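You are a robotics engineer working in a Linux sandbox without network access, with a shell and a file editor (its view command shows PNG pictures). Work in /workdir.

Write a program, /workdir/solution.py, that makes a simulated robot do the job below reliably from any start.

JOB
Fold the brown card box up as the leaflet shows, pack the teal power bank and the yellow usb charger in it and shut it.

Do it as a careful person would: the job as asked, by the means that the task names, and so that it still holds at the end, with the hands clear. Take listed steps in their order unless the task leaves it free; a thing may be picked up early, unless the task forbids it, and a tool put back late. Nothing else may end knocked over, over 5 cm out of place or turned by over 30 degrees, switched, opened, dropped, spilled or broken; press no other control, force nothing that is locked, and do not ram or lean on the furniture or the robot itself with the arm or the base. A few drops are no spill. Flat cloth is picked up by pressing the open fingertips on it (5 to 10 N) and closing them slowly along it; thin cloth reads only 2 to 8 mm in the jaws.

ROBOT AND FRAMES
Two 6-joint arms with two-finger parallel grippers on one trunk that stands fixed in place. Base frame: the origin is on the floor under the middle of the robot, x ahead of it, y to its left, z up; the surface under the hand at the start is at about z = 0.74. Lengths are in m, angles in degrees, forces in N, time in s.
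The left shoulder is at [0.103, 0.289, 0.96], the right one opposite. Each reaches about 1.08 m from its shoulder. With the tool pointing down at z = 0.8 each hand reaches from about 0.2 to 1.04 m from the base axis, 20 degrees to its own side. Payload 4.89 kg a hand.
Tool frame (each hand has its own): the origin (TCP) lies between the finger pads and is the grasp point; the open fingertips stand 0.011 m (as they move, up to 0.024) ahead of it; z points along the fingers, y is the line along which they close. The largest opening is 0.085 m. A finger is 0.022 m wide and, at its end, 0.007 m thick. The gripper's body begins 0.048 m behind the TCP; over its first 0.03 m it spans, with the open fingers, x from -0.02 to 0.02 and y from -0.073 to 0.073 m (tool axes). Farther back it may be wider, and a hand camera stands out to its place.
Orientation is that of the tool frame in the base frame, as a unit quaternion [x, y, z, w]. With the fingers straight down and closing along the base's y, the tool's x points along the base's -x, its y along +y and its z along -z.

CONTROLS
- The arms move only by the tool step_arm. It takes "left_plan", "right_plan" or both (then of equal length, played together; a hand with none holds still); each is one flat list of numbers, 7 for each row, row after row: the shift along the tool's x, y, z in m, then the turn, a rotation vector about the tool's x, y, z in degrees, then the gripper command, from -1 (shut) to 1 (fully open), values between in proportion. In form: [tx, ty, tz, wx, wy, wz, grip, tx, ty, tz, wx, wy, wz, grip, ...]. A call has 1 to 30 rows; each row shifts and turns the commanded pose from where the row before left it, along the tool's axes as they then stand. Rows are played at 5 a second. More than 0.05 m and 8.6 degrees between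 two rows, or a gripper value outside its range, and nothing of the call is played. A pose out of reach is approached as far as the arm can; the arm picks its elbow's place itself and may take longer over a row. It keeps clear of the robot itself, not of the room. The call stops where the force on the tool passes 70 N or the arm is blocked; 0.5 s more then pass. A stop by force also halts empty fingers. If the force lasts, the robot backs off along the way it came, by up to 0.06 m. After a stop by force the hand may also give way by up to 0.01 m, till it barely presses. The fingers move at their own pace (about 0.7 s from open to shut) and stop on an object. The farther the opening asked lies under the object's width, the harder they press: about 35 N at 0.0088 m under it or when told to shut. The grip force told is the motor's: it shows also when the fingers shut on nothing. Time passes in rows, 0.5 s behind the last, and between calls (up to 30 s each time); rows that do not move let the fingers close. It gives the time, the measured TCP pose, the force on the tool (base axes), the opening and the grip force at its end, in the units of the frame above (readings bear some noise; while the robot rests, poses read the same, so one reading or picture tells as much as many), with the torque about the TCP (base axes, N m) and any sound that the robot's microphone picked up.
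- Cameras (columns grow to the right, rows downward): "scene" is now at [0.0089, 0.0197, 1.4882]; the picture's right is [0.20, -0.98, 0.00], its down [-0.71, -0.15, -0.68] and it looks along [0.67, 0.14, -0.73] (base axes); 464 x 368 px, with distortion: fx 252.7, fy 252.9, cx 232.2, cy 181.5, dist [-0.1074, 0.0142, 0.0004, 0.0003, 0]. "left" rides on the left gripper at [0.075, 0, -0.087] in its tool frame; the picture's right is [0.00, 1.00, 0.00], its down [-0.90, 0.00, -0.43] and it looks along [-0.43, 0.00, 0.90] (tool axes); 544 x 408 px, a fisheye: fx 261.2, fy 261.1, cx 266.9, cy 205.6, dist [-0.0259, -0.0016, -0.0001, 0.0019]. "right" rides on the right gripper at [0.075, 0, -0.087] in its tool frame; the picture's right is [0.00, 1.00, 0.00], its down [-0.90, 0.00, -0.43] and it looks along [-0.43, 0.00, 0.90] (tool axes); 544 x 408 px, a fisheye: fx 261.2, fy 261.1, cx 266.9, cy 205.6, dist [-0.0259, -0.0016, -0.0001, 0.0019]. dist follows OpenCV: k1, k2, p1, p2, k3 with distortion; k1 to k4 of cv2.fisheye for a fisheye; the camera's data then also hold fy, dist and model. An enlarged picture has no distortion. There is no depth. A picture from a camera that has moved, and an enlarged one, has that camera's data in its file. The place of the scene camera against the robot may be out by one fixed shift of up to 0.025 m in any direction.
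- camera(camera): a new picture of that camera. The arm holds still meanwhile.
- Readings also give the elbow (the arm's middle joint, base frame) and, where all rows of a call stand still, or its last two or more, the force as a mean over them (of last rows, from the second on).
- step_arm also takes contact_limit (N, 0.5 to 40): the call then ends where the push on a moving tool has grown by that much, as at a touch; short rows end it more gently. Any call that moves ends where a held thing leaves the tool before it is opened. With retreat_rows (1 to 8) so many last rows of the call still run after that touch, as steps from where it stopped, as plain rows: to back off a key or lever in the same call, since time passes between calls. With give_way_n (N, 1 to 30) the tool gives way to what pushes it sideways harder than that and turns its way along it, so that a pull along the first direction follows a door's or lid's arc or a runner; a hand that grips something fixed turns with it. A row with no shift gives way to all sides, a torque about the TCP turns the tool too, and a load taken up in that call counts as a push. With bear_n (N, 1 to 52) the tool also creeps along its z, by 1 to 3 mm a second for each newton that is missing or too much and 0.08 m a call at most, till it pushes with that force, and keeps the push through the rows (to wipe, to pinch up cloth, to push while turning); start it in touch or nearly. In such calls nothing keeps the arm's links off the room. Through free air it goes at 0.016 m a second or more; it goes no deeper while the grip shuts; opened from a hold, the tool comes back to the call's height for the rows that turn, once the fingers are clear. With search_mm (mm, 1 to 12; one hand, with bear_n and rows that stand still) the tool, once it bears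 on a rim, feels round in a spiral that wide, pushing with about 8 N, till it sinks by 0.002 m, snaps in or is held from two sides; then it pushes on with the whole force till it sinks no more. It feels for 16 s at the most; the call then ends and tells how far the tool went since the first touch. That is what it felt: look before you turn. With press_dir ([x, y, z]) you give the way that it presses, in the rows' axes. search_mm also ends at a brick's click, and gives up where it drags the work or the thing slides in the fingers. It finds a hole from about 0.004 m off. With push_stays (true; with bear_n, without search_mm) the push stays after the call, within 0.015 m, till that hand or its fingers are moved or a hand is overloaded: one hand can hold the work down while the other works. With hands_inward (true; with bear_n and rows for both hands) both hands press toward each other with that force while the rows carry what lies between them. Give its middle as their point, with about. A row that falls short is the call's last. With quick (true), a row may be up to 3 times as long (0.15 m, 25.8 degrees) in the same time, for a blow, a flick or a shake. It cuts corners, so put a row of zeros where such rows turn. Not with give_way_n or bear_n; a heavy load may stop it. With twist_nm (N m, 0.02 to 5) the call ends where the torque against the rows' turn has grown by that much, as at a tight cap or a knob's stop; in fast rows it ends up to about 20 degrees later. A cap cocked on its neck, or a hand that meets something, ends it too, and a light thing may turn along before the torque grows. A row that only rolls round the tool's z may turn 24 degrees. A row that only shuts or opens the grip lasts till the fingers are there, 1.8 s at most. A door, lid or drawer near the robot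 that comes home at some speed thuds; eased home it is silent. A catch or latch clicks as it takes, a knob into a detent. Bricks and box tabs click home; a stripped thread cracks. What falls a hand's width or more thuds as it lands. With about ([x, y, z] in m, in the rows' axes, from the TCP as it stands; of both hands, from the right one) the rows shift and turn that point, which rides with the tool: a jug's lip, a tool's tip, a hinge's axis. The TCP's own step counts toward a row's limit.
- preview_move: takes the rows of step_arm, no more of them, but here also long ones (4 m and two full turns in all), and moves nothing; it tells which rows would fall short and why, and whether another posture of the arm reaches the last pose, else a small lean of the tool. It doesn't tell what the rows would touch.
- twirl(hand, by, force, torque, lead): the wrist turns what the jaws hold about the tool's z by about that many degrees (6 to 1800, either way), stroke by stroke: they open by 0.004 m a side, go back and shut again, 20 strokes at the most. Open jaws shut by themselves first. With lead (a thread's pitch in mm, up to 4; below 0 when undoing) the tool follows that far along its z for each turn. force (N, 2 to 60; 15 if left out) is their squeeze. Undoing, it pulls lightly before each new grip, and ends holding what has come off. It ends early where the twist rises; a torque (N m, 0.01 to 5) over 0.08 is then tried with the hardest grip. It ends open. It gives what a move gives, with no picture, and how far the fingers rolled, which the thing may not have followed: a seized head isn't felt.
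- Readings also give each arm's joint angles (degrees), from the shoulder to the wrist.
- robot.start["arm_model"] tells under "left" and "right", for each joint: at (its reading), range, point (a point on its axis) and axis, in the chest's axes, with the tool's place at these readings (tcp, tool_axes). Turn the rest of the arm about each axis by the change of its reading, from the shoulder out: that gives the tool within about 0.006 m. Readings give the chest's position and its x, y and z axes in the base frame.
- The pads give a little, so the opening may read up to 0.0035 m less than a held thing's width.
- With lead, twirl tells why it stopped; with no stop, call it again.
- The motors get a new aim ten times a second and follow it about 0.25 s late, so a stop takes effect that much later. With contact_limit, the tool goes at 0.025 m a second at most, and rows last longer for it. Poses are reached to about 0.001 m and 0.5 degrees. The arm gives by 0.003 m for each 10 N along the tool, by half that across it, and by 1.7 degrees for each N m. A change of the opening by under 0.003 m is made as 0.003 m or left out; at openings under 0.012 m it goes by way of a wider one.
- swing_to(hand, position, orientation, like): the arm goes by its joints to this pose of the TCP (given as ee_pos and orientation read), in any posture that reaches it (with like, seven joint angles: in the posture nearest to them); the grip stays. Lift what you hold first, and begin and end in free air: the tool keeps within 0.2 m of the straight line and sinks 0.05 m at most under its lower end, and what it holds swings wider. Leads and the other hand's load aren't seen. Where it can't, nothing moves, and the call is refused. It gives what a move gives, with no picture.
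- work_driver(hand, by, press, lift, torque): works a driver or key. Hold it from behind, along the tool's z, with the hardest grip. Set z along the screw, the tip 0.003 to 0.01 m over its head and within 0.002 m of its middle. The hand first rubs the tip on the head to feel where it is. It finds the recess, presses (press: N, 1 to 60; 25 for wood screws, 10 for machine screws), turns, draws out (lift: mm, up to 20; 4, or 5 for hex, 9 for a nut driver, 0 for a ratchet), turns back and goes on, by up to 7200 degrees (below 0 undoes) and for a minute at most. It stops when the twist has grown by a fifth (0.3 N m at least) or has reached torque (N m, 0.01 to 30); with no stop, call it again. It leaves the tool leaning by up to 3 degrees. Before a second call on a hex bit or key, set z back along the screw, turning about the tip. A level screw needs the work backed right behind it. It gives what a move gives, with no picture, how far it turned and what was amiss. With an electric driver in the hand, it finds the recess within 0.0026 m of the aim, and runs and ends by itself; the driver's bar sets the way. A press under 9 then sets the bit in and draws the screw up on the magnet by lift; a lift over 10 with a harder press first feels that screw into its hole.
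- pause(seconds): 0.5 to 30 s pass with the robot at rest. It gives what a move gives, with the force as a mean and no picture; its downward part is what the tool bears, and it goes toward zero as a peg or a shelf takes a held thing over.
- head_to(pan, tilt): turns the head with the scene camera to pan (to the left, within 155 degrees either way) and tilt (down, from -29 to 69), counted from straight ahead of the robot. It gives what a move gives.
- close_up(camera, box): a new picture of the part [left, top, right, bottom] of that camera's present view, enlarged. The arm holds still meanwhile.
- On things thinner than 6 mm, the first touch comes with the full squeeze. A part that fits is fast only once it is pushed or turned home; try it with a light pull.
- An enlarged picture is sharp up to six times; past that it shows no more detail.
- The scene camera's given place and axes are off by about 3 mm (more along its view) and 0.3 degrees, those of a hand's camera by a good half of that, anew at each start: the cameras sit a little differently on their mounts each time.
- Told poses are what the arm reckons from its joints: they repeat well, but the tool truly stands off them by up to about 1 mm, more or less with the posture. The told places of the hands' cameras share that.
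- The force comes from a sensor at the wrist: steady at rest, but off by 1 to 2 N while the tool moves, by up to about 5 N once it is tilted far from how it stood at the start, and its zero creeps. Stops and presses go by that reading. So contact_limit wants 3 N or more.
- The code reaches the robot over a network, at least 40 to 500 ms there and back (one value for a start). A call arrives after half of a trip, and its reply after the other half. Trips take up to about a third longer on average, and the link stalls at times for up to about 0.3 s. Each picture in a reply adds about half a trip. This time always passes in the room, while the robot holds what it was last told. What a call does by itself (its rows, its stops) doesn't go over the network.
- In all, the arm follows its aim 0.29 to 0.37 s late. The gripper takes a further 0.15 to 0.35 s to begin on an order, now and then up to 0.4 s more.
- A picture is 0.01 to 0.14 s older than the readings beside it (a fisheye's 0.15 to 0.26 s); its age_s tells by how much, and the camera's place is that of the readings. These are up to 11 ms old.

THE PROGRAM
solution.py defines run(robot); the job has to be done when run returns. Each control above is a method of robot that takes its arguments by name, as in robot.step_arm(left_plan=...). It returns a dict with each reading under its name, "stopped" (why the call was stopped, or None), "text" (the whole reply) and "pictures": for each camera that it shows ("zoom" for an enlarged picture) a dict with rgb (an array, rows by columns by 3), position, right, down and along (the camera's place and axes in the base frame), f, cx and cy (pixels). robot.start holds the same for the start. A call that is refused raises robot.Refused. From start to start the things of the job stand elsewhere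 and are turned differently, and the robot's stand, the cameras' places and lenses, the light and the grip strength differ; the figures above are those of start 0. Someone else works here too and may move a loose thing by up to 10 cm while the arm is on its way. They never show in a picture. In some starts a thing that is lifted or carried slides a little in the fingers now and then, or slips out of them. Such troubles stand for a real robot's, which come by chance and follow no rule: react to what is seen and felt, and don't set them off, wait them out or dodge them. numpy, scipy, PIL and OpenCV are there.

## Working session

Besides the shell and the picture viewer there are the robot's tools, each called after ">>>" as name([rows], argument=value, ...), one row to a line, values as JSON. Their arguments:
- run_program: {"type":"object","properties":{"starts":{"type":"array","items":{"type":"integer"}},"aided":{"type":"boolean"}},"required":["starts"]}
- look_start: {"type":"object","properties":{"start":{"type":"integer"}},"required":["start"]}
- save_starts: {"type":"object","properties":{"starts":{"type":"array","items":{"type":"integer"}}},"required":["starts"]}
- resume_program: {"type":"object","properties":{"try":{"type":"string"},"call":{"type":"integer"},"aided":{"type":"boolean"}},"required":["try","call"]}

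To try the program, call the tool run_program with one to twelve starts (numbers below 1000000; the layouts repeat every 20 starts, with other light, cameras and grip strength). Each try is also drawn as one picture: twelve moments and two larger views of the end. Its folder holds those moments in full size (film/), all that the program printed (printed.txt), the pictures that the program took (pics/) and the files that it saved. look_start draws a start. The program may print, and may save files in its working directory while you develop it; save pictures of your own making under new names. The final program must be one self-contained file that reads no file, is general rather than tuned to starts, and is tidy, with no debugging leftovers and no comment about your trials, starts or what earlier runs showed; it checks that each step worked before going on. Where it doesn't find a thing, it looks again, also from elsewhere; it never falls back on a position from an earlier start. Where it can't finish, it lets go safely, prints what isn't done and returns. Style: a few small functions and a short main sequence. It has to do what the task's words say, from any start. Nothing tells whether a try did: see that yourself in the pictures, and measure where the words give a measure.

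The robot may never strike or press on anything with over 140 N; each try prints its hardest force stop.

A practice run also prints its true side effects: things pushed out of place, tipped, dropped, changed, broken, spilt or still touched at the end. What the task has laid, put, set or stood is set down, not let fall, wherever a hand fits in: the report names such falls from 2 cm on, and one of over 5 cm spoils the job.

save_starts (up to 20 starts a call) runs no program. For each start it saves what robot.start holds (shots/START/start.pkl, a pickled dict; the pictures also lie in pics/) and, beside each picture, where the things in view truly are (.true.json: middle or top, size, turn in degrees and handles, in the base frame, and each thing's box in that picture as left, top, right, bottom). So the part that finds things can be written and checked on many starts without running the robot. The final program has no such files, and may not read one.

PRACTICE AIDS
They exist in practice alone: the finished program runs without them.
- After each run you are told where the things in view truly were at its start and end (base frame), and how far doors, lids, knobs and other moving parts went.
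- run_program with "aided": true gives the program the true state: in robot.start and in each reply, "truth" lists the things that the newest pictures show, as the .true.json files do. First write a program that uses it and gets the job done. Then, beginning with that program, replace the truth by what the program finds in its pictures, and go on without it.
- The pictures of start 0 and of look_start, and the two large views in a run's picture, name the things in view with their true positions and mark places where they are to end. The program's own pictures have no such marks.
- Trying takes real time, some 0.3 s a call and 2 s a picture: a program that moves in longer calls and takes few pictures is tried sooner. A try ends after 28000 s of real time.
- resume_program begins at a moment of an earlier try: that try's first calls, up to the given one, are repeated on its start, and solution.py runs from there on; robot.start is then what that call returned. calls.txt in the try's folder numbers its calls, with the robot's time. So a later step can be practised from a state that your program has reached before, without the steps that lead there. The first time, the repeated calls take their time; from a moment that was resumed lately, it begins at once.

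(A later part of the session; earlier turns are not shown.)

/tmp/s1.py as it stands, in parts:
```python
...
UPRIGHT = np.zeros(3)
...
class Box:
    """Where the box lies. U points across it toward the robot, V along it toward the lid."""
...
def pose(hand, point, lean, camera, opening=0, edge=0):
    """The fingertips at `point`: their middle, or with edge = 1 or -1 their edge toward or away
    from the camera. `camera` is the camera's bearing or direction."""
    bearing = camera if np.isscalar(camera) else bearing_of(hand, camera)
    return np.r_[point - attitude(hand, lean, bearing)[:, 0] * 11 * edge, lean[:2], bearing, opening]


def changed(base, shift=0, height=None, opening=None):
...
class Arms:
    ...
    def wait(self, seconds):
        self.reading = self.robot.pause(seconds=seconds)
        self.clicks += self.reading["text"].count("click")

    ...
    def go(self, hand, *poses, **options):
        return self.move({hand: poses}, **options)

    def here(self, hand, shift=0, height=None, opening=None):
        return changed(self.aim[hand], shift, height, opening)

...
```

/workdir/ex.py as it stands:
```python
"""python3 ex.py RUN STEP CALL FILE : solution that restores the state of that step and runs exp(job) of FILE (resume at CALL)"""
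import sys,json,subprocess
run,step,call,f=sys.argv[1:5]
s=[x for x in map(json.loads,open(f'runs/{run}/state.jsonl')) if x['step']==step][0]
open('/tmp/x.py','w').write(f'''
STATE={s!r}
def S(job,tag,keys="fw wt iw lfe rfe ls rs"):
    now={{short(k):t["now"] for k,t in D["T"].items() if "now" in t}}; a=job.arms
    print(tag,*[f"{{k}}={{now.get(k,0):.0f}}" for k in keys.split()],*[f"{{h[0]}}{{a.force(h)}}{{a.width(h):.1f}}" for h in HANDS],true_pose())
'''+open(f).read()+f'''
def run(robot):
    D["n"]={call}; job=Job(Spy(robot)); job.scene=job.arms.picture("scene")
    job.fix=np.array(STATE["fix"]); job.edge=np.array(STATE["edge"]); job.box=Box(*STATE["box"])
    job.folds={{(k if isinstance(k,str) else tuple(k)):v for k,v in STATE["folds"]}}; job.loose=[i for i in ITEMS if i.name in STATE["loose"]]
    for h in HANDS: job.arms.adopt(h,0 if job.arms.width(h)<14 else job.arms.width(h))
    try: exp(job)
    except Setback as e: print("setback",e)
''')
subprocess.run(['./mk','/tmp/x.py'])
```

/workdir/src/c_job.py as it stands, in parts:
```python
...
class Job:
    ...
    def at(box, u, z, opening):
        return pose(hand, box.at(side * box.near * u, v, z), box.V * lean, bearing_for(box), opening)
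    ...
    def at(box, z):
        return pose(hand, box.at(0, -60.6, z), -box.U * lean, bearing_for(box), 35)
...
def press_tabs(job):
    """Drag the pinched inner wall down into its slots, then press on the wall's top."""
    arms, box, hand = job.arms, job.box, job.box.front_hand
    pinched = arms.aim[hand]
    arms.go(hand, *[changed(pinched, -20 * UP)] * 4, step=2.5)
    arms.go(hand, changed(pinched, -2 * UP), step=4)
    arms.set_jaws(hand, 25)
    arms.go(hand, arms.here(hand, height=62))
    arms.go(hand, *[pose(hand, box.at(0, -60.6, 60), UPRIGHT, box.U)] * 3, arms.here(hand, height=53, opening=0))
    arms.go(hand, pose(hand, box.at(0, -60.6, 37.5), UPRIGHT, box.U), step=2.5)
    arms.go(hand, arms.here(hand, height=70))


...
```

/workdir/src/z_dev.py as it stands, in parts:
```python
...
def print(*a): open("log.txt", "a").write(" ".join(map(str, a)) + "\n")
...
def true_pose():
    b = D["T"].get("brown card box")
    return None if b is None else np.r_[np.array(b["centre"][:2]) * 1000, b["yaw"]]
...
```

```bash
cd /workdir; ./lg 11
```

```text
=== 038_start1
survey edge [425.1   4.4] fix [-12.5  -1.7 -15.8  -0.2] err [ 0.5 -0.3  0.1]
raise_back [308] locate err [-0.6  2.4 -0.1] agree 1.00 moved 2
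pack [328] locate err [-1.1  2.5  0.2] agree 0.99 moved 2
pack [340] locate err [-1.   2.5  0.4] agree 0.98 moved 0
pack [349] locate err [-1.   2.6  0.2] agree 0.99 moved 0
pack [361] locate err [-0.8  2.4  0.5] agree 0.98 moved 1
shut [372] locate err [-1.   2.5  0.4] agree 0.98 moved 0
shut [373] locate err [-1.   2.5  0.4] agree 0.98 moved 0
shut [375] locate err [-1.1  2.6  0.4] agree 0.98 moved 0
shut The box is folded, packed and shut.
shut [401] t=998 end [541. -57.   1.]  | locate err mean [ 1.   1.4 -0.1] sd [5.9 1.2 0.3]
measured 76 78 86 86 48 96 96 92 92 68 46 90
final bw=87 fw=89 iw=90 lbe=89 lfe=90 llw=92 ls=90 l=91 lf=88 rbe=89 rfe=90 rlw=91 rs=89 wt=89
=== 038_start11
survey edge [325.1   0.5] fix [ 12.9   6.8 -12.3   0.2] err [0.8 0.6 0.1]
shut The box is folded, packed and shut.
shut [400] t=924 end [440. -55.   0.]  | locate err mean [0.7 0.3 0.2] sd [1.1 2.  0.3]
measured 78 80 86 92 48 96 96 92 96 68 46 90
final bw=87 fw=89 iw=88 lbe=89 lfe=90 llw=92 ls=90 l=92 lf=87 rbe=89 rfe=90 rlw=92 rs=89 wt=91
=== 038_start13
survey edge [374.9   4.7] fix [ -3.7  12.7 -20.3  -0.1] err [-0.1  0.4 -0.1]
shut The box is folded, packed and shut.
shut [407] t=932 end [491.  57. 180.]  | locate err mean [ 0.7 -1.2 -0.1] sd [4.3 3.6 0.3]
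measured 78 76 86 84 48 96 96 92 92 70 46 90
final bw=87 fw=89 iw=92 lbe=89 lfe=90 llw=92 ls=89 l=92 lf=88 rbe=89 rfe=90 rlw=92 rs=90 wt=87
=== 038_start15
survey edge [324.    2.4] fix [ 5.2 -5.9 -8.9  0.3] err [-0.8 -0.8 -0.4]
fold_flap [294] locate err [ 2.2 -1.4  0. ] agree 1.00 moved 1
shut The box is folded, packed and shut.
shut [402] t=958 end [439.  57. 179.]  | locate err mean [-0.1 -1.  -0. ] sd [0.7 0.6 0.3]
measured 78 78 86 82 48 96 96 92 92 68 46 90
final bw=87 fw=89 iw=93 lbe=89 lfe=90 llw=89 ls=89 l=90 lf=89 rbe=89 rfe=90 rlw=92 rs=90 wt=86
=== 038_start16
survey edge [374.6   3.7] fix [  6.9   1.2 -17.2  -0.1] err [-1.   0.4 -0.1]
shut The box is folded, packed and shut.
shut [393] t=972 end [491.  54. 179.]  | locate err mean [ 0.1 -0.8 -0.1] sd [1.4 0.6 0.3]
measured 78 78 86 86 48 96 96 90 92 68 46 90
final bw=87 fw=89 iw=92 lbe=90 lfe=90 llw=92 ls=89 l=91 lf=88 rbe=90 rfe=90 rlw=93 rs=90 wt=87
=== 038_start19
survey edge [375.8   3. ] fix [ -3.6   2.5 -22.2   0.5] err [ 0.6 -0.3 -0.1]
fold_side [113] locate err [-0.4 -2.8  0.3] agree 1.00 moved 4
fold_side [115] locate err [-0.5 -2.5  0.3] agree 0.99 moved 0
fold_front [131] locate err [-0.  -2.8  0.5] agree 1.00 moved 2
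fold_front [133] locate err [-0.1 -2.7  0.4] agree 1.00 moved 0
raise_fron [154] locate err [-0.4 -2.9  0.3] agree 1.00 moved 1
raise_fron [162] locate err [ 0.2 -2.8  0.6] agree 1.00 moved 1
raise_fron [167] locate err [-0.3 -4.5  0.4] agree 0.99 moved 4
fold_back_ [204] locate err [ 0.5 -4.2  0.7] agree 0.99 moved 1
fold_back_ [209] locate err [-0.8 -2.9 -0.2] agree 1.00 moved 3
fold_wing [231] locate err [ 0.3 -2.7  0.6] agree 1.00 moved 2
fold_wing [234] locate err [-0.  -2.7  0.7] agree 1.00 moved 1
fold_wing [271] locate err [-1.2 -2.5  0.1] agree 1.00 moved 3
fold_wing [273] locate err [-1.6 -2.2  0.2] agree 1.00 moved 1
fold_flap [288] locate err [-1.1 -2.7  0.4] agree 1.00 moved 1
fold_flap [291] locate err [-0.8 -2.5  0.4] agree 1.00 moved 0
fold_flap [299] locate err [-0.6 -4.   0.3] agree 0.99 moved 5
fold_flap [301] locate err [-0.  -3.3  0.2] agree 0.99 moved 1
raise_back [315] locate err [-0.2 -4.3  0.3] agree 0.99 moved 1
raise_back [320] locate err [-0.5 -3.7  0.3] agree 0.99 moved 5
pack [335] locate err [-1.4 -3.7 -0.6] agree 0.99 moved 2
pack [347] locate err [-1.5 -3.7 -0.6] agree 0.99 moved 0
pack [356] locate err [-1.5 -3.9 -0.7] agree 0.99 moved 0
pack [368] locate err [-1.7 -3.9 -0.8] agree 0.98 moved 1
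shut [379] locate err [-1.5 -3.8 -0.7] agree 0.98 moved 1
shut [380] locate err [-1.6 -3.8 -0.8] agree 0.98 moved 0
shut [382] locate err [-1.6 -3.7 -0.9] agree 0.98 moved 1
shut [407] locate err [-0.2 -2.9  0. ] agree 1.00 moved 4
shut The box is folded, packed and shut.
shut [408] t=1054 end [492.  58. 179.]  | locate err mean [ 0.5 -2.9  0.1] sd [4.7 2.  0.4]
measured 78 74 86 86 48 96 96 92 88 70 46 90
final bw=87 fw=89 iw=98 lbe=89 lfe=90 llw=91 ls=89 l=90 lf=89 rbe=89 rfe=90 rlw=91 rs=90 wt=81
=== 038_start2
survey edge [427.2   2. ] fix [ -5.5  -8.9 -12.8   0.1] err [-0.3 -0.1  0.2]
survey [35] stopped in row 1 (right hand): the held thing left the tool
survey make room: it slipped out of the fingers
shut The box is folded, packed and shut.
shut [412] t=936 end [543.  55. 180.]  | locate err mean [ 0.9 -0.4 -0.1] sd [3.5 1.8 0.3]
measured 78 82 86 90 48 96 96 92 96 68 46 90
final bw=87 fw=89 iw=90 lbe=89 lfe=90 llw=91 ls=89 l=91 lf=88 rbe=89 rfe=90 rlw=93 rs=90 wt=89
=== 038_start3
survey edge [325.1   0.9] fix [14.4 -0.9 -8.1 -0.1] err [-0.3  2.   0.4]
roll_front [161] stopped in row 3 (right hand): the held thing left the tool
fold_flap [275] locate err [2.2 0.9 0.2] agree 0.99 moved 1
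shut The box is folded, packed and shut.
shut [382] t=903 end [ 439.   59. -180.]  | locate err mean [0.2 1.2 0.1] sd [2.3 0.6 0.2]
measured 78 78 86 84 48 96 96 94 92 70 46 90
final bw=87 fw=89 iw=93 lbe=89 lfe=90 llw=93 ls=89 l=93 lf=87 rbe=89 rfe=90 rlw=92 rs=90 wt=86
=== 038_start4
survey edge [326.   -0.2] fix [  7.9  11.  -14.2   0.1] err [-1.1  0.6 -0.3]
roll_front [180] stopped in row 3 (right hand): the held thing left the tool
fold_back_ [203] force 1 34
shut The box is folded, packed and shut.
shut [401] t=1080 end [441.  56. 180.]  | locate err mean [-0.   0.   0.2] sd [0.7 2.2 0.3]
measured 80 76 86 84 48 96 96 92 92 68 46 90
final bw=87 fw=89 iw=95 lbe=89 lfe=90 llw=88 ls=89 l=90 lf=89 rbe=89 rfe=90 rlw=93 rs=90 wt=84
=== 038_start6
survey edge [376.5   7.4] fix [ -6.1 -10.1  -9.5  -0. ] err [ 1.   0.1 -0.4]
shut The box is folded, packed and shut.
shut [386] t=1065 end [490. -57.   0.]  | locate err mean [1.3 1.3 0.1] sd [3.1 2.7 0.3]
measured 78 84 88 96 50 96 96 90 100 70 46 90
final bw=87 fw=89 iw=92 lbe=89 lfe=90 llw=93 ls=90 l=91 lf=88 rbe=89 rfe=90 rlw=93 rs=89 wt=87
=== 038_start9
survey edge [424.8   5.2] fix [-4.4  2.6 -7.4 -0.3] err [-0.1  0.5 -0.3]
pack [338] locate err [-0.  -1.4 -0.9] agree 0.99 moved 4
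pack [372] locate err [ 0.5 -1.7 -1. ] agree 0.99 moved 1
shut [384] locate err [-0.3 -1.4 -0.9] agree 0.98 moved 1
shut [386] locate err [-0.1 -1.2 -1. ] agree 0.98 moved 0
shut The box is folded, packed and shut.
shut [412] t=968 end [539.  53. 179.]  | locate err mean [ 0.8 -0.4 -0.3] sd [2.5 0.6 0.4]
measured 80 78 86 84 48 96 96 94 92 68 46 90
final bw=87 fw=89 iw=96 lbe=89 lfe=90 llw=91 ls=90 l=91 lf=88 rbe=89 rfe=90 rlw=92 rs=90 wt=84
```

View /workdir/runs/038_start19/film.png

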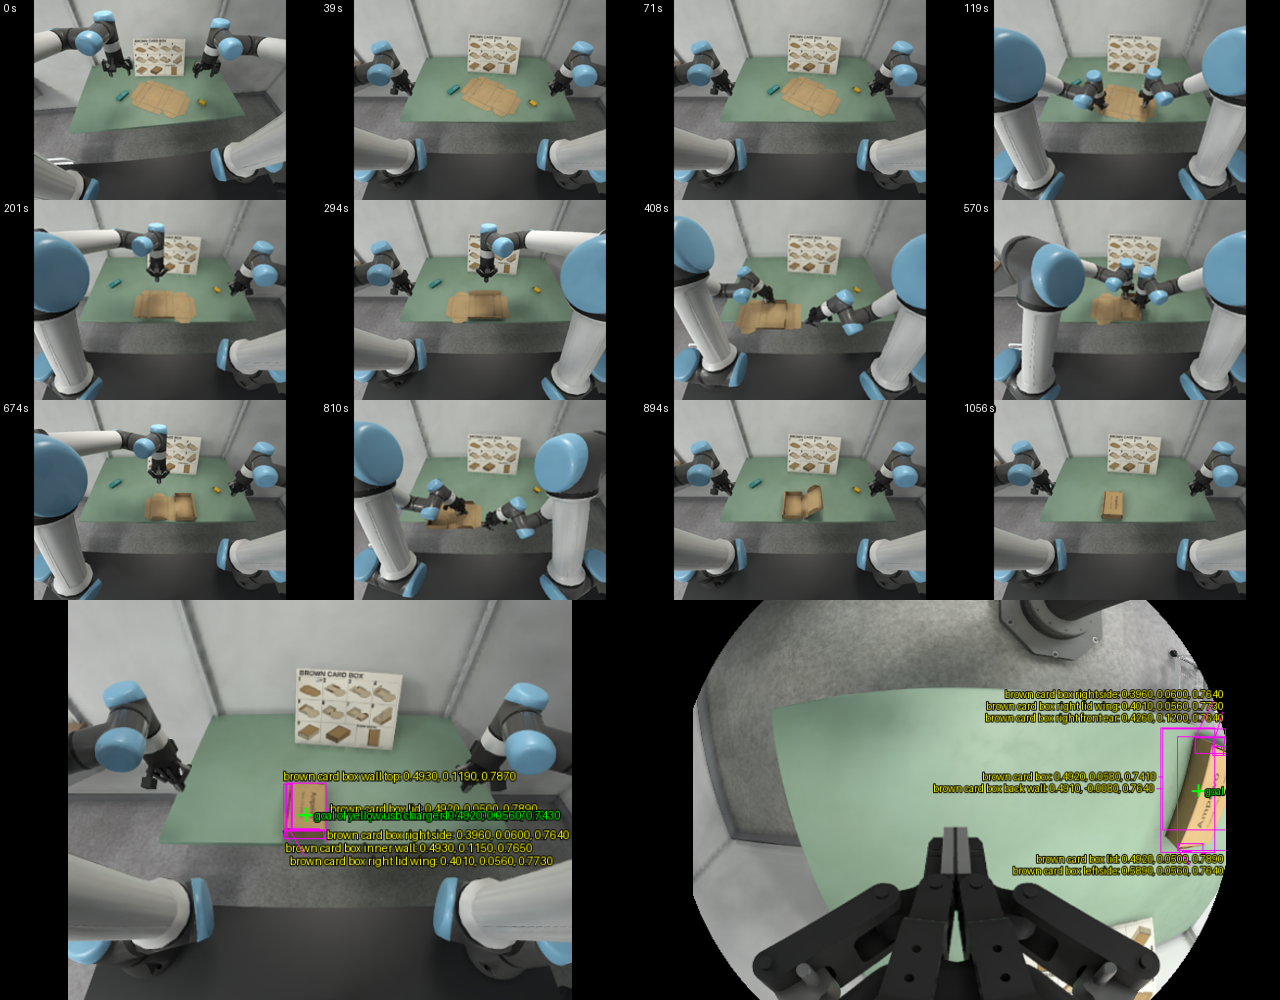

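```bash
cd /workdir; grep -n "roll_front\|fold_back_ears" runs/038_start19/log.txt runs/038_start11/log.txt runs/038_start9/log.txt; ./fl 038_start19 176 203 "fw wt iw" L; echo
```

```text
runs/038_start19/log.txt:37:[177] t=433 roll_front | [418. 165.   0.] 
runs/038_start19/log.txt:40:[202] t=504 fold_back_ears | [418. 163.   0.] iw=99 lfe=90 wt=80
runs/038_start11/log.txt:31:[169] t=364 roll_front | [ 367. -163.  180.] 
runs/038_start11/log.txt:35:[194] t=427 fold_back_ears | [ 367. -163.  180.] fw=89 iw=92 lfe=90 rfe=90 wt=87
runs/038_start9/log.txt:29:[169] t=381 roll_front | [469. 164.   0.] 
runs/038_start9/log.txt:33:[194] t=446 fold_back_ears | [468. 164.   0.] fw=89 iw=96 lfe=90 ls=90 rfe=90 wt=83
176 step [418. 165. 0.] fw=45 wt=1 iw=1 [514.9 192.1 778.8][-0.7 0.4 9.5]3.2
177 clos [418. 165. 0.] fw=45 wt=1 iw=1
178 step [418. 165. 0.] fw=45 wt=1 iw=1 [514.9 192. 778.7][-1. 0.5 9.3]3.2
179 step [418. 165. 0.] fw=90 wt=80 iw=12 [514.9 192. 778.7][-0.8 -0.1 9.6]3.2
180 paus [418. 164. 0.] fw=90 wt=84 iw=10 [514.8 192. 778.7][-0.5 0.5 9. ]3.2
181 step [418. 164. 0.] fw=51 wt=48 iw=2 [514.8 192. 778.6][-1. -0.1 9.8]3.2
182 step [418. 164. 0.] fw=51 wt=48 iw=2 [514.8 192. 778.6][-0.5 0.1 8.5]2.8
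183 step [418. 164. 0.] fw=74 wt=56 iw=2 [514.8 192. 778.6][-1. -0.2 9.4]2.8
184 step [418. 164. 0.] fw=90 wt=59 iw=3 [514.8 192. 778.6][-0.6 0.7 9. ]2.8
185 step [418. 164. 0.] fw=89 wt=78 iw=7 [514.8 192. 778.5][-0.6 0. 9.1]2.8
186 step [418. 164. 0.] fw=91 wt=90 iw=8 [514.8 192. 778.5][-0.8 0.1 8.8]2.8
187 step [418. 164. 0.] fw=91 wt=88 iw=12 [514.8 192. 778.5][0. 0. 8.3]2.8
188 step [418. 164. 0.] fw=91 wt=65 iw=59 [514.7 191.9 778.5][-0.2 0. 8.4]2.8
189 step [418. 164. 0.] fw=88 wt=92 iw=61 [514.7 191.8 778.5][-1.1 -0.5 9.7]2.8
190 step [419. 166. -1.] fw=91 wt=70 iw=110 [515.6 193.1 778.4][0.6 5.2 7.1]3.2
191 step [419. 163. 0.] fw=90 wt=71 iw=110 [514.8 191.8 778.7][-0.2 -1.2 9.3]3.2
192 step [418. 161. 1.] fw=90 wt=70 iw=110 [514.5 190.7 778.4][-1.2 -4.5 8.7]3.2
193 step [418. 161. 1.] fw=90 wt=80 iw=100 [514.5 190.8 778.4][-0.3 -4. 8. ]3.2
194 step [418. 161. 1.] fw=90 wt=81 iw=100 [514.1 190.4 778.6][-3.1 -5.4 10.5]3.2
195 step [418. 162. 0.] fw=89 wt=80 iw=99 [514.5 191.4 778.2][-1.8 -2.5 9.3]3.2
196 step [418. 163. 0.] fw=89 wt=80 iw=99 [514.5 191.4 778.2][-1.2 -2.4 8.8]3.2
197 step [418. 163. 0.] fw=89 wt=80 iw=99 [514.6 191.5 778.1][-1.4 -1.9 8.5]2.8
198 step [418. 163. 0.] fw=91 wt=80 iw=99 [514.6 191.6 778.1][-0.4 -2. 7.9]2.8
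199 step [418. 163. 0.] fw=89 wt=80 iw=99 [514.7 191.6 778.1][-1.1 -1.8 8.8]2.8
200 step [418. 163. 0.] fw=89 wt=80 iw=99 [515.4 190.7 774. ][-0.6 -0.2 -0.8]38.0
201 step [418. 163. 0.] fw=89 wt=80 iw=99 [514. 190.7 870.5][-0.6 -0.5 -1.5]38.0
202 came [418. 163. 0.] fw=89 wt=80 iw=99
203 step [418. 163. 0.] fw=89 wt=80 iw=99 [514.3 190.6 870.6][-0.6 -0.3 -1.4]38.0
```

```bash
cd /workdir; for s in 19 9 4 11 3 1; do n=$(grep -o "^\[[0-9]*\] t=[0-9]* fold_back_ears" runs/038_start$s/log.txt | grep -o "[0-9]*" | head -1); echo "== $s"; side=R; [ $s = 11 ] && side=L; ./fl 038_start$s $((n-10)) $((n-3)) "fw wt iw" LR | cut -c1-170; done
```

```text
== 19
192 step [418. 161. 1.] fw=90 wt=70 iw=110 [514.5 190.7 778.4][-1.2 -4.5 8.7]3.2 [418.6 100.7 777.3][ 2.1 6.2 -0.3]9.2
193 step [418. 161. 1.] fw=90 wt=80 iw=100 [514.5 190.8 778.4][-0.3 -4. 8. ]3.2 [419.1 100.6 771.2][-3. -0.4 31.1]9.2
194 step [418. 161. 1.] fw=90 wt=81 iw=100 [514.1 190.4 778.6][-3.1 -5.4 10.5]3.2 [418.7 100. 773.3][ 3.6 8. -0.4]9.2
195 step [418. 162. 0.] fw=89 wt=80 iw=99 [514.5 191.4 778.2][-1.8 -2.5 9.3]3.2 [418.3 98.4 775.5][-0.2 0.2 -0.2]25.2
196 step [418. 163. 0.] fw=89 wt=80 iw=99 [514.5 191.4 778.2][-1.2 -2.4 8.8]3.2 [417.9 97.8 827.5][-0.3 0.2 0.1]25.2
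197 step [418. 163. 0.] fw=89 wt=80 iw=99 [514.6 191.5 778.1][-1.4 -1.9 8.5]2.8 [417.9 98.2 818.6][-0.3 0.3 0.5]0.0
198 step [418. 163. 0.] fw=91 wt=80 iw=99 [514.6 191.6 778.1][-0.4 -2. 7.9]2.8 [417.7 98.8 812.3][-3.9 -2.7 20.1]0.0
199 step [418. 163. 0.] fw=89 wt=80 iw=99 [514.7 191.6 778.1][-1.1 -1.8 8.8]2.8 [417.4 98.1 835.3][-0.5 -0.2 0.8]0.0
== 9
184 step [469. 163. 0.] fw=90 wt=69 iw=111 [564.3 191.3 777.5][ 0. -2.8 7.2]2.9 [473.1 102.9 776.1][1.2 3.8 1.6]9.2
185 step [469. 163. 0.] fw=90 wt=79 iw=102 [564.1 191.3 777.3][ 0.1 -2.5 8. ]2.9 [472.9 102.9 775. ][-9.1 -6. 45.8]9.5
186 step [469. 163. 0.] fw=90 wt=80 iw=101 [564. 191.1 777.2][ 0.5 -2.9 5.6]2.9 [472.5 102.7 774.8][0.5 3.1 4.4]9.5
187 step [469. 164. 0.] fw=90 wt=80 iw=99 [564.1 191.7 777.2][-0.4 -1.2 7.1]2.9 [472.5 101.7 773.1][-0.2 -0.3 -0.4]25.2
188 step [469. 164. 0.] fw=90 wt=80 iw=99 [564. 191.7 777.1][-3. 0.2 11.5]2.9 [472.2 101.6 825.4][-0.1 0.3 -1.3]25.2
189 step [469. 164. 0.] fw=90 wt=80 iw=99 [564. 191.7 777.1][-0.2 -3.4 6.3]2.9 [472.1 101.5 816.1][-0.3 0.2 -0.3]0.0
190 step [469. 164. 0.] fw=91 wt=83 iw=96 [563.9 191.6 776.7][ 1.8 -1. 3.1]2.9 [471.9 102.2 811.3][-4.8 -2.8 23.8]0.0
191 step [469. 164. 0.] fw=89 wt=83 iw=96 [563.9 191.7 776.7][ 0.5 -0.9 3.5]2.9 [471.5 101.2 833.2][-0.2 0.2 -0.7]0.0
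== 4
185 step [367. 161. 0.] fw=90 wt=72 iw=108 [463.8 190.3 777.2][ 0.2 -2.3 1. ]3.2 [369.2 100.9 775.6][1. 3. 1.4]9.3
186 step [368. 161. 0.] fw=90 wt=81 iw=100 [463.8 190.4 777. ][ 1.8 -2.9 -0.2]3.2 [369.8 100.7 770.5][-3.4 -5.8 38.6]9.3
187 step [367. 161. 0.] fw=90 wt=82 iw=99 [463.6 189.9 777.3][-1.6 -3.6 1.4]3.2 [369.7 100.1 771.8][ 2.3 3.1 -0.1]9.3
188 step [368. 163. 0.] fw=89 wt=81 iw=98 [464.2 190.8 777.2][0.6 0.4 1. ]2.9 [368.8 99.2 772.3][0. 0.5 0.2]25.2
189 step [368. 163. 0.] fw=89 wt=81 iw=98 [464.2 190.9 777.2][0.8 0. 0.1]2.9 [368.6 99.2 824.4][ 0.5 -0.2 0.4]25.2
190 step [368. 163. 0.] fw=89 wt=81 iw=98 [464.2 190.8 777.2][ 0.9 -0.3 0.6]2.9 [368.8 99.2 816.3][0.4 0.2 0.7]0.0
191 step [368. 163. 0.] fw=91 wt=82 iw=97 [464.2 190.9 777.2][ 2.1 1.5 -0.1]2.9 [368.9 100.2 811.2][-5. -3.8 26.2]0.0
192 step [368. 163. 0.] fw=89 wt=82 iw=97 [464.2 190.9 777.2][0.8 0. 0.1]2.9 [368.3 98.8 832.6][-0.3 0.2 -0.2]0.0
== 11
184 step [ 367. -163. 180.] fw=90 wt=71 iw=109 [ 367.1 -102.2 776.4][ 0.7 -2.7 -1.9]9.2 [ 463.9 -191.7 775.9][0.3 0.8 3.7]2.8
185 step [ 367. -163. 180.] fw=90 wt=82 iw=99 [ 366.8 -102.3 774.6][-8. 6.2 46. ]9.2 [ 463.9 -191.9 775.7][ 1.9 -0.4 3.6]2.8
186 step [ 367. -163. 180.] fw=90 wt=82 iw=98 [ 366.9 -102. 774.7][ 1.3 -2.7 2.1]9.2 [ 463.7 -191.5 775.7][-0.4 0.9 4.6]2.8
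187 step [ 367. -163. 180.] fw=89 wt=82 iw=97 [ 366.6 -101.6 773.7][-0.1 -0.5 -0.4]25.2 [ 464. -192. 775.7][1.6 0.9 1.5]2.8
188 step [ 367. -163. 180.] fw=89 wt=82 iw=97 [ 366.5 -101.4 825.4][-0.3 -0.2 -0.9]25.2 [ 464. -192. 775.7][1.4 0.8 2.8]2.8
189 step [ 367. -163. 180.] fw=89 wt=82 iw=97 [ 366.6 -101.6 817.2][-0.1 -0.6 -0.5]0.0 [ 464. -192. 775.7][1.4 0.6 0.7]2.8
190 step [ 367. -163. 180.] fw=91 wt=86 iw=93 [ 366.7 -102.2 811.4][-4.6 2.9 22.6]0.0 [ 464. -192. 775.7][ 2.5 -1. 0. ]2.8
191 step [ 367. -163. 180.] fw=89 wt=87 iw=92 [ 366.6 -101.4 833.5][ 0.3 0.2 -0.9]0.0 [ 463.9 -192. 775.7][ 1. -0.8 1.7]2.8
== 3
166 step [367. 161. 0.] fw=90 wt=70 iw=110 [463.6 192.1 777.6][-2. -2.5 1.8]2.9 [369. 100.8 775.2][1.4 1.4 0.7]9.2
167 step [367. 161. 0.] fw=90 wt=80 iw=100 [463.7 192.4 777.6][-0.5 -0.7 1.4]3.2 [369.9 100.9 766.6][-1.9 -3.7 29.1]9.2
168 step [366. 160. 0.] fw=90 wt=80 iw=100 [462.8 191.9 778.4][-3. -4.9 4.6]3.2 [369.2 100.1 770.2][ 2.6 2.4 -0.4]9.2
169 step [367. 162. 0.] fw=89 wt=80 iw=99 [463.8 192.6 777.9][-0.7 -1.8 1.1]2.9 [369.2 99.7 772.2][ 0.2 0. -0.3]24.4
170 step [367. 162. 0.] fw=89 wt=80 iw=99 [463.7 192.6 777.9][-0.9 -1.5 1.8]2.9 [368.9 99.7 823.7][ 0.3 0.1 -0.2]24.4
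171 step [367. 162. 0.] fw=89 wt=80 iw=99 [463.7 192.6 777.9][-0.7 -1.9 1.2]2.9 [368.7 100. 815.2][0.2 0.1 0.2]0.0
172 step [367. 162. 0.] fw=91 wt=86 iw=93 [463.8 192.7 777.8][ 1. -0.2 0.8]2.9 [369. 100.6 811.2][-4.5 -2.3 26.1]0.0
173 step [367. 162. 0.] fw=89 wt=86 iw=93 [463.7 192.5 777.9][-0.5 -1.3 0.5]2.9 [368.2 99.6 832.6][ 0.3 0.6 -0.2]0.0
== 1
185 step [ 466. -162. 179.] fw=90 wt=70 iw=110 [ 467.6 -101. 776.8][ 1.2 -4.2 0.5]9.1 [ 562.6 -191. 777.8][-2.3 3.9 9.6]3.1
186 step [ 467. -162. 179.] fw=90 wt=81 iw=100 [ 467.8 -101.2 775.5][-6.8 3.1 44.3]9.1 [ 562.6 -191.1 777.8][0.6 2.5 6.8]3.1
187 step [ 466. -161. 179.] fw=90 wt=81 iw=100 [ 467.7 -100.8 775.5][ 0.1 -3.6 4.6]9.1 [ 562.5 -190.8 777.7][-1.7 2.2 9.5]3.1
188 step [ 466. -163. 180.] fw=89 wt=81 iw=98 [467.3 -98.8 773.7][-0.4 0.2 1. ]25.2 [ 562.7 -191.3 777.6][-0.7 2.6 8.5]2.9
189 step [ 466. -163. 180.] fw=89 wt=81 iw=98 [467.3 -99. 825.5][-0.5 0.2 0.5]25.2 [ 562.7 -191.3 777.5][-0.7 -0.2 7.4]2.9
190 step [ 466. -163. 180.] fw=89 wt=81 iw=98 [467. -99.1 817. ][0.2 0.5 0.9]0.0 [ 562.7 -191.3 777.4][-1.1 0.7 8. ]2.9
191 step [ 466. -163. 180.] fw=91 wt=81 iw=98 [467. -99.6 811.8][-3.7 3.4 23.8]0.0 [ 562.7 -191.3 777.3][0.4 0.9 6.5]2.9
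192 step [ 466. -163. 180.] fw=89 wt=81 iw=98 [467.3 -98.8 833.8][-0.7 -0.1 0.2]0.0 [ 562.7 -191.4 777.3][-1.3 0.6 8.8]2.9
```

```bash
cd /workdir; cat > /tmp/e1.py <<'E'
def exp(job):
    arms, box = job.arms, job.box; hand = box.front_hand
    job.box = box = Box(*(true_pose() + (0, -4.5, 0)))
    arms.go(hand, pose(hand, box.at(0, -60.6, 62), UPRIGHT, -box.V), arms.here(hand, height=62, opening=0)*0+pose(hand, box.at(0, -60.6, 53), UPRIGHT, -box.V))
    S(job, "over")
    for z in (44, 41, 39, 37.5, 36):
        arms.go(hand, pose(hand, box.at(0, -60.6, z), UPRIGHT, -box.V), step=2.5); S(job, z)
    arms.go(hand, arms.here(hand, height=70)); S(job, "up")
    arms.wait(5); S(job, "later")
E
python3 ex.py 038_start19 roll_front 196 /tmp/e1.py
```

```text
(no output)
```

>>> resume_program(try="038_start19", call=196, aided=true)

```text
start 19: the program ran to its end; ended at 513 s after 10 calls; force stops 0; side effects: set box right side is still touched; picture: runs/039_start19/film.png
truly, at the start (base frame, m): brown card box middle [0.622, -0.024, 0.741], turned 150.0 degrees; teal power bank middle [0.639, 0.211, 0.751], turned 138.0 degrees; brown card box inside top [0.622, -0.025, 0.743], turned 150.0 degrees; yellow usb charger middle [0.516, -0.361, 0.751], turned -138.0 degrees; brown card box lid flap middle [0.499, -0.236, 0.741], turned to 0.0 degrees (shut 90.0, open 0.0); brown card box left lid wing middle [0.63, -0.226, 0.741], turned to 0.0 degrees (shut 90.0, open 0.0); brown card box lid middle [0.538, -0.169, 0.741], turned to -0.0 degrees (shut 90.0, open 0.0); brown card box right front ear middle [0.565, 0.113, 0.741], turned to -0.0 degrees (shut 90.0, open 0.0); brown card box right side middle [0.519, 0.036, 0.741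], turned to 0.0 degrees (shut 90.0, open 0.0); brown card box right lid wing middle [0.442, -0.117, 0.741], turned to 0.0 degrees (shut 90.0, open 0.0); brown card box wall top middle [0.679, 0.073, 0.741], turned to -0.0 degrees (shut 90.0, open 0.0); brown card box front wall middle [0.666, 0.051, 0.741], turned to -0.0 degrees (shut 90.0, open 0.0); brown card box inner wall middle [0.692, 0.095, 0.741], turned to 0.0 degrees (shut 90.0, open 0.0); brown card box back wall middle [0.579, -0.099, 0.741], turned to -0.0 degrees (shut 90.0, open 0.0); brown card box left back ear middle [0.682, -0.158, 0.741], turned to 0.0 degrees (shut 90.0, open 0.0); brown card box right back ear middle [0.476, -0.038, 0.741], turned to 0.0 degrees (shut 90.0, open 0.0)
truly, at the end (base frame, m): brown card box middle [0.418, 0.163, 0.742], turned 0.0 degrees; teal power bank middle [0.705, 0.367, 0.751], turned 138.0 degrees; brown card box inside top [0.418, 0.165, 0.743], turned 0.0 degrees; yellow usb charger middle [0.643, -0.425, 0.751], turned -137.0 degrees; brown card box right side middle [0.515, 0.164, 0.764], turned to 90.2 degrees (shut 90.0, open 0.0); brown card box wall top middle [0.419, 0.102, 0.787], turned to 88.8 degrees (shut 90.0, open 0.0); brown card box right back ear middle [0.515, 0.25, 0.764], turned to 0.0 degrees (shut 90.0, open 0.0); brown card box front wall middle [0.419, 0.099, 0.764], turned to 89.3 degrees (shut 90.0, open 0.0); brown card box inner wall middle [0.419, 0.106, 0.765], turned to 90.3 degrees (shut 90.0, open 0.0); brown card box right front ear middle [0.486, 0.103, 0.764], turned to 89.6 degrees (shut 90.0, open 0.0); brown card box left front ear middle [0.35, 0.102, 0.764], turned to 89.6 degrees (shut 90.0, open 0.0);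 brown card box back wall middle [0.418, 0.25, 0.742], turned to 0.0 degrees (shut 90.0, open 0.0); brown card box left side middle [0.322, 0.163, 0.764], turned to 89.2 degrees (shut 90.0, open 0.0); brown card box right lid wing middle [0.526, 0.335, 0.742], turned to 0.4 degrees (shut 90.0, open 0.0); brown card box lid middle [0.418, 0.331, 0.742], turned to -0.0 degrees (shut 90.0, open 0.0); brown card box left back ear middle [0.321, 0.249, 0.764], turned to 0.3 degrees (shut 90.0, open 0.0)
truly, parts that move: brown card box lid flap turns from 90 (shut) to 0 (open) degrees: 0 at the start, 0 to 0 on the way, 0 at the end; brown card box left lid wing turns from 90 (shut) to 0 (open) degrees: 0 at the start, 0 to 0.1 on the way, 0.1 at the end; brown card box lid turns from 90 (shut) to 0 (open) degrees: -0 at the start, -0 to 0.1 on the way, -0 at the end; brown card box right front ear turns from 90 (shut) to 0 (open) degrees: -0 at the start, -0 to 141.9 on the way, 89.6 at the end; brown card box right side turns from 90 (shut) to 0 (open) degrees: 0 at the start, 0 to 129.4 on the way, 90.2 at the end; brown card box right lid wing turns from 90 (shut) to 0 (open) degrees: 0 at the start, 0 to 0.4 on the way, 0.4 at the end; brown card box wall top turns from 90 (shut) to 0 (open) degrees: -0 at the start, -0 to 91.5 on the way, 88.8 at the end; brown card box front wall turns from 90 (shut) to 0 (open) degrees: -0 at the start, -0 to 90.6 on the way, 89.3 at the end
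```

```bash
cd /workdir; cat runs/039_start19/log.txt
```

```text
   [197] fw=89 iw=99 lfe=90 ls=89 rfe=90 rs=90 wt=80
over fw=89 wt=80 iw=99 lfe=90 rfe=90 ls=89 rs=90 l[-1.1 -1.9  8.4]2.8 r[-0.6  0.   1.1]0.0 [418. 163.   0.]
44 fw=90 wt=80 iw=99 lfe=90 rfe=90 ls=89 rs=90 l[-0.4 -2.1  8.2]2.8 r[-2.8 -1.  13.4]0.0 [418. 163.   0.]
41 fw=91 wt=84 iw=95 lfe=90 rfe=90 ls=89 rs=90 l[-0.3 -1.6  7.9]2.8 r[-3.1 -1.2 18.4]0.0 [418. 163.   0.]
39 fw=91 wt=86 iw=93 lfe=90 rfe=90 ls=89 rs=90 l[ 0.  -1.3  7.8]2.8 r[-4.4 -1.9 22.8]0.0 [418. 163.   0.]
37.5 fw=91 wt=88 iw=91 lfe=90 rfe=90 ls=89 rs=90 l[ 0.2 -1.5  7.5]2.8 r[-5.  -2.9 25.2]0.0 [418. 163.   0.]
36 fw=91 wt=89 iw=90 lfe=90 rfe=90 ls=89 rs=90 l[ 0.2 -1.   7.2]2.8 r[-5.2 -3.6 28.3]0.0 [418. 163.   0.]
up fw=89 wt=89 iw=90 lfe=90 rfe=90 ls=89 rs=90 l[-0.8 -1.3  8.7]2.8 r[-0.2  0.1 -0.2]0.0 [418. 163.   0.]
   [206] iw=90 wt=89
later fw=89 wt=89 iw=90 lfe=90 rfe=90 ls=89 rs=90 l[-0.8 -1.6  8.3]2.8 r[ 0.2  0.  -0.4]0.0 [418. 163.   0.]
```

```bash
cd /workdir; python3 - <<'P'
s=open('src/c_job.py').read()
old='''    arms.go(hand, *[pose(hand, box.at(0, -60.6, 60), UPRIGHT, box.U)] * 3, arms.here(hand, height=53, opening=0))
    arms.go(hand, pose(hand, box.at(0, -60.6, 37.5), UPRIGHT, box.U), step=2.5)
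'''
new='''    above = pose(hand, box.at(0, -60.6, 62), UPRIGHT, -box.V)
    arms.go(hand, above, changed(above, height=53))
    arms.go(hand, changed(above, height=36.5), step=2.5)
'''
assert old in s
s=s.replace(old,new).replace("then press on the wall's top.","then press the wall's top level.")
open('src/c_job.py','w').write(s)
P
python3 - <<'P'
import json,glob,numpy as np
for r in sorted(glob.glob('runs/03[468]_*')):
    try: L=[json.loads(l) for l in open(r+'/truth.jsonl')]
    except Exception: continue
    steps=[json.loads(l) for l in open(r+'/state.jsonl')]
    last={}; out=[]
    for e in L:
        for k in ('tpb','yuc','l','bcb',''):
            t=e['T'].get(k)
            if not t or t.get('now') is not None: continue
            c=np.array(t['centre'][:2])*1000
            if k in last and np.linalg.norm(c-last[k])>6 and k in('tpb','yuc'):
                st=[s['step'] for s in steps if s['n']<=e['n']][-1]
                out.append(f"{k}@{e['n']}:{st[:6]}:{np.linalg.norm(c-last[k]):.0f}")
            last[k]=c
    print(r[5:],*out)
P
```

```text
034_start10 tpb@41:fold_s:189 yuc@308:pack:420 tpb@329:pack:485
034_start14
034_start18 tpb@26:make_r:82 tpb@41:fold_s:82
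034_start5 yuc@41:make_r:86 tpb@59:fold_s:152 yuc@332:pack:578 tpb@357:pack:316 tpb@371:pack:170
036_start0 yuc@41:make_r:169 tpb@59:fold_s:136 yuc@341:pack:448 tpb@362:pack:419
036_start12 yuc@41:fold_s:186 yuc@323:pack:457 tpb@344:pack:377 tpb@378:shut:7 yuc@378:shut:7
036_start14 yuc@304:pack:425 tpb@325:pack:419 tpb@358:shut:7
036_start17 yuc@41:make_r:182 tpb@59:fold_s:91 yuc@332:pack:371 tpb@354:pack:591 tpb@418:shut:463 yuc@418:shut:452
036_start18 tpb@64:fold_s:148 yuc@347:pack:436 tpb@368:pack:376 tpb@401:shut:7 yuc@401:shut:7
036_start7 yuc@41:make_r:187 tpb@59:fold_s:134 yuc@334:pack:412 tpb@355:pack:460
038_start1 yuc@41:make_r:42 tpb@59:fold_s:146 yuc@340:pack:386 tpb@361:pack:484
038_start11 yuc@41:make_r:136 tpb@59:fold_s:199 yuc@339:pack:413 tpb@360:pack:464
038_start13 yuc@41:make_r:38 tpb@59:fold_s:158 yuc@346:pack:572 tpb@367:pack:367
038_start15 yuc@41:make_r:228 tpb@59:fold_s:139 yuc@341:pack:558 tpb@362:pack:367
038_start16 tpb@41:fold_s:114 yuc@332:pack:464 tpb@353:pack:389
038_start19 yuc@41:make_r:142 tpb@59:fold_s:169 yuc@347:pack:524 tpb@368:pack:367
038_start2 yuc@41:make_r:15 yuc@59:make_r:222 tpb@77:fold_s:182 yuc@351:pack:551 tpb@372:pack:385
038_start3 yuc@41:fold_s:125 yuc@321:pack:462 tpb@342:pack:294 tpb@380:shut:9 yuc@380:shut:8
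038_start4 yuc@41:make_r:140 tpb@59:fold_s:92 yuc@340:pack:444 tpb@361:pack:411 tpb@399:shut:6 yuc@399:shut:6
038_start6 yuc@41:fold_s:228 yuc@324:pack:407 tpb@346:pack:559 tpb@384:shut:7 yuc@384:shut:8
038_start9 yuc@41:make_r:171 tpb@59:fold_s:252 yuc@351:pack:497 tpb@372:pack:375
```

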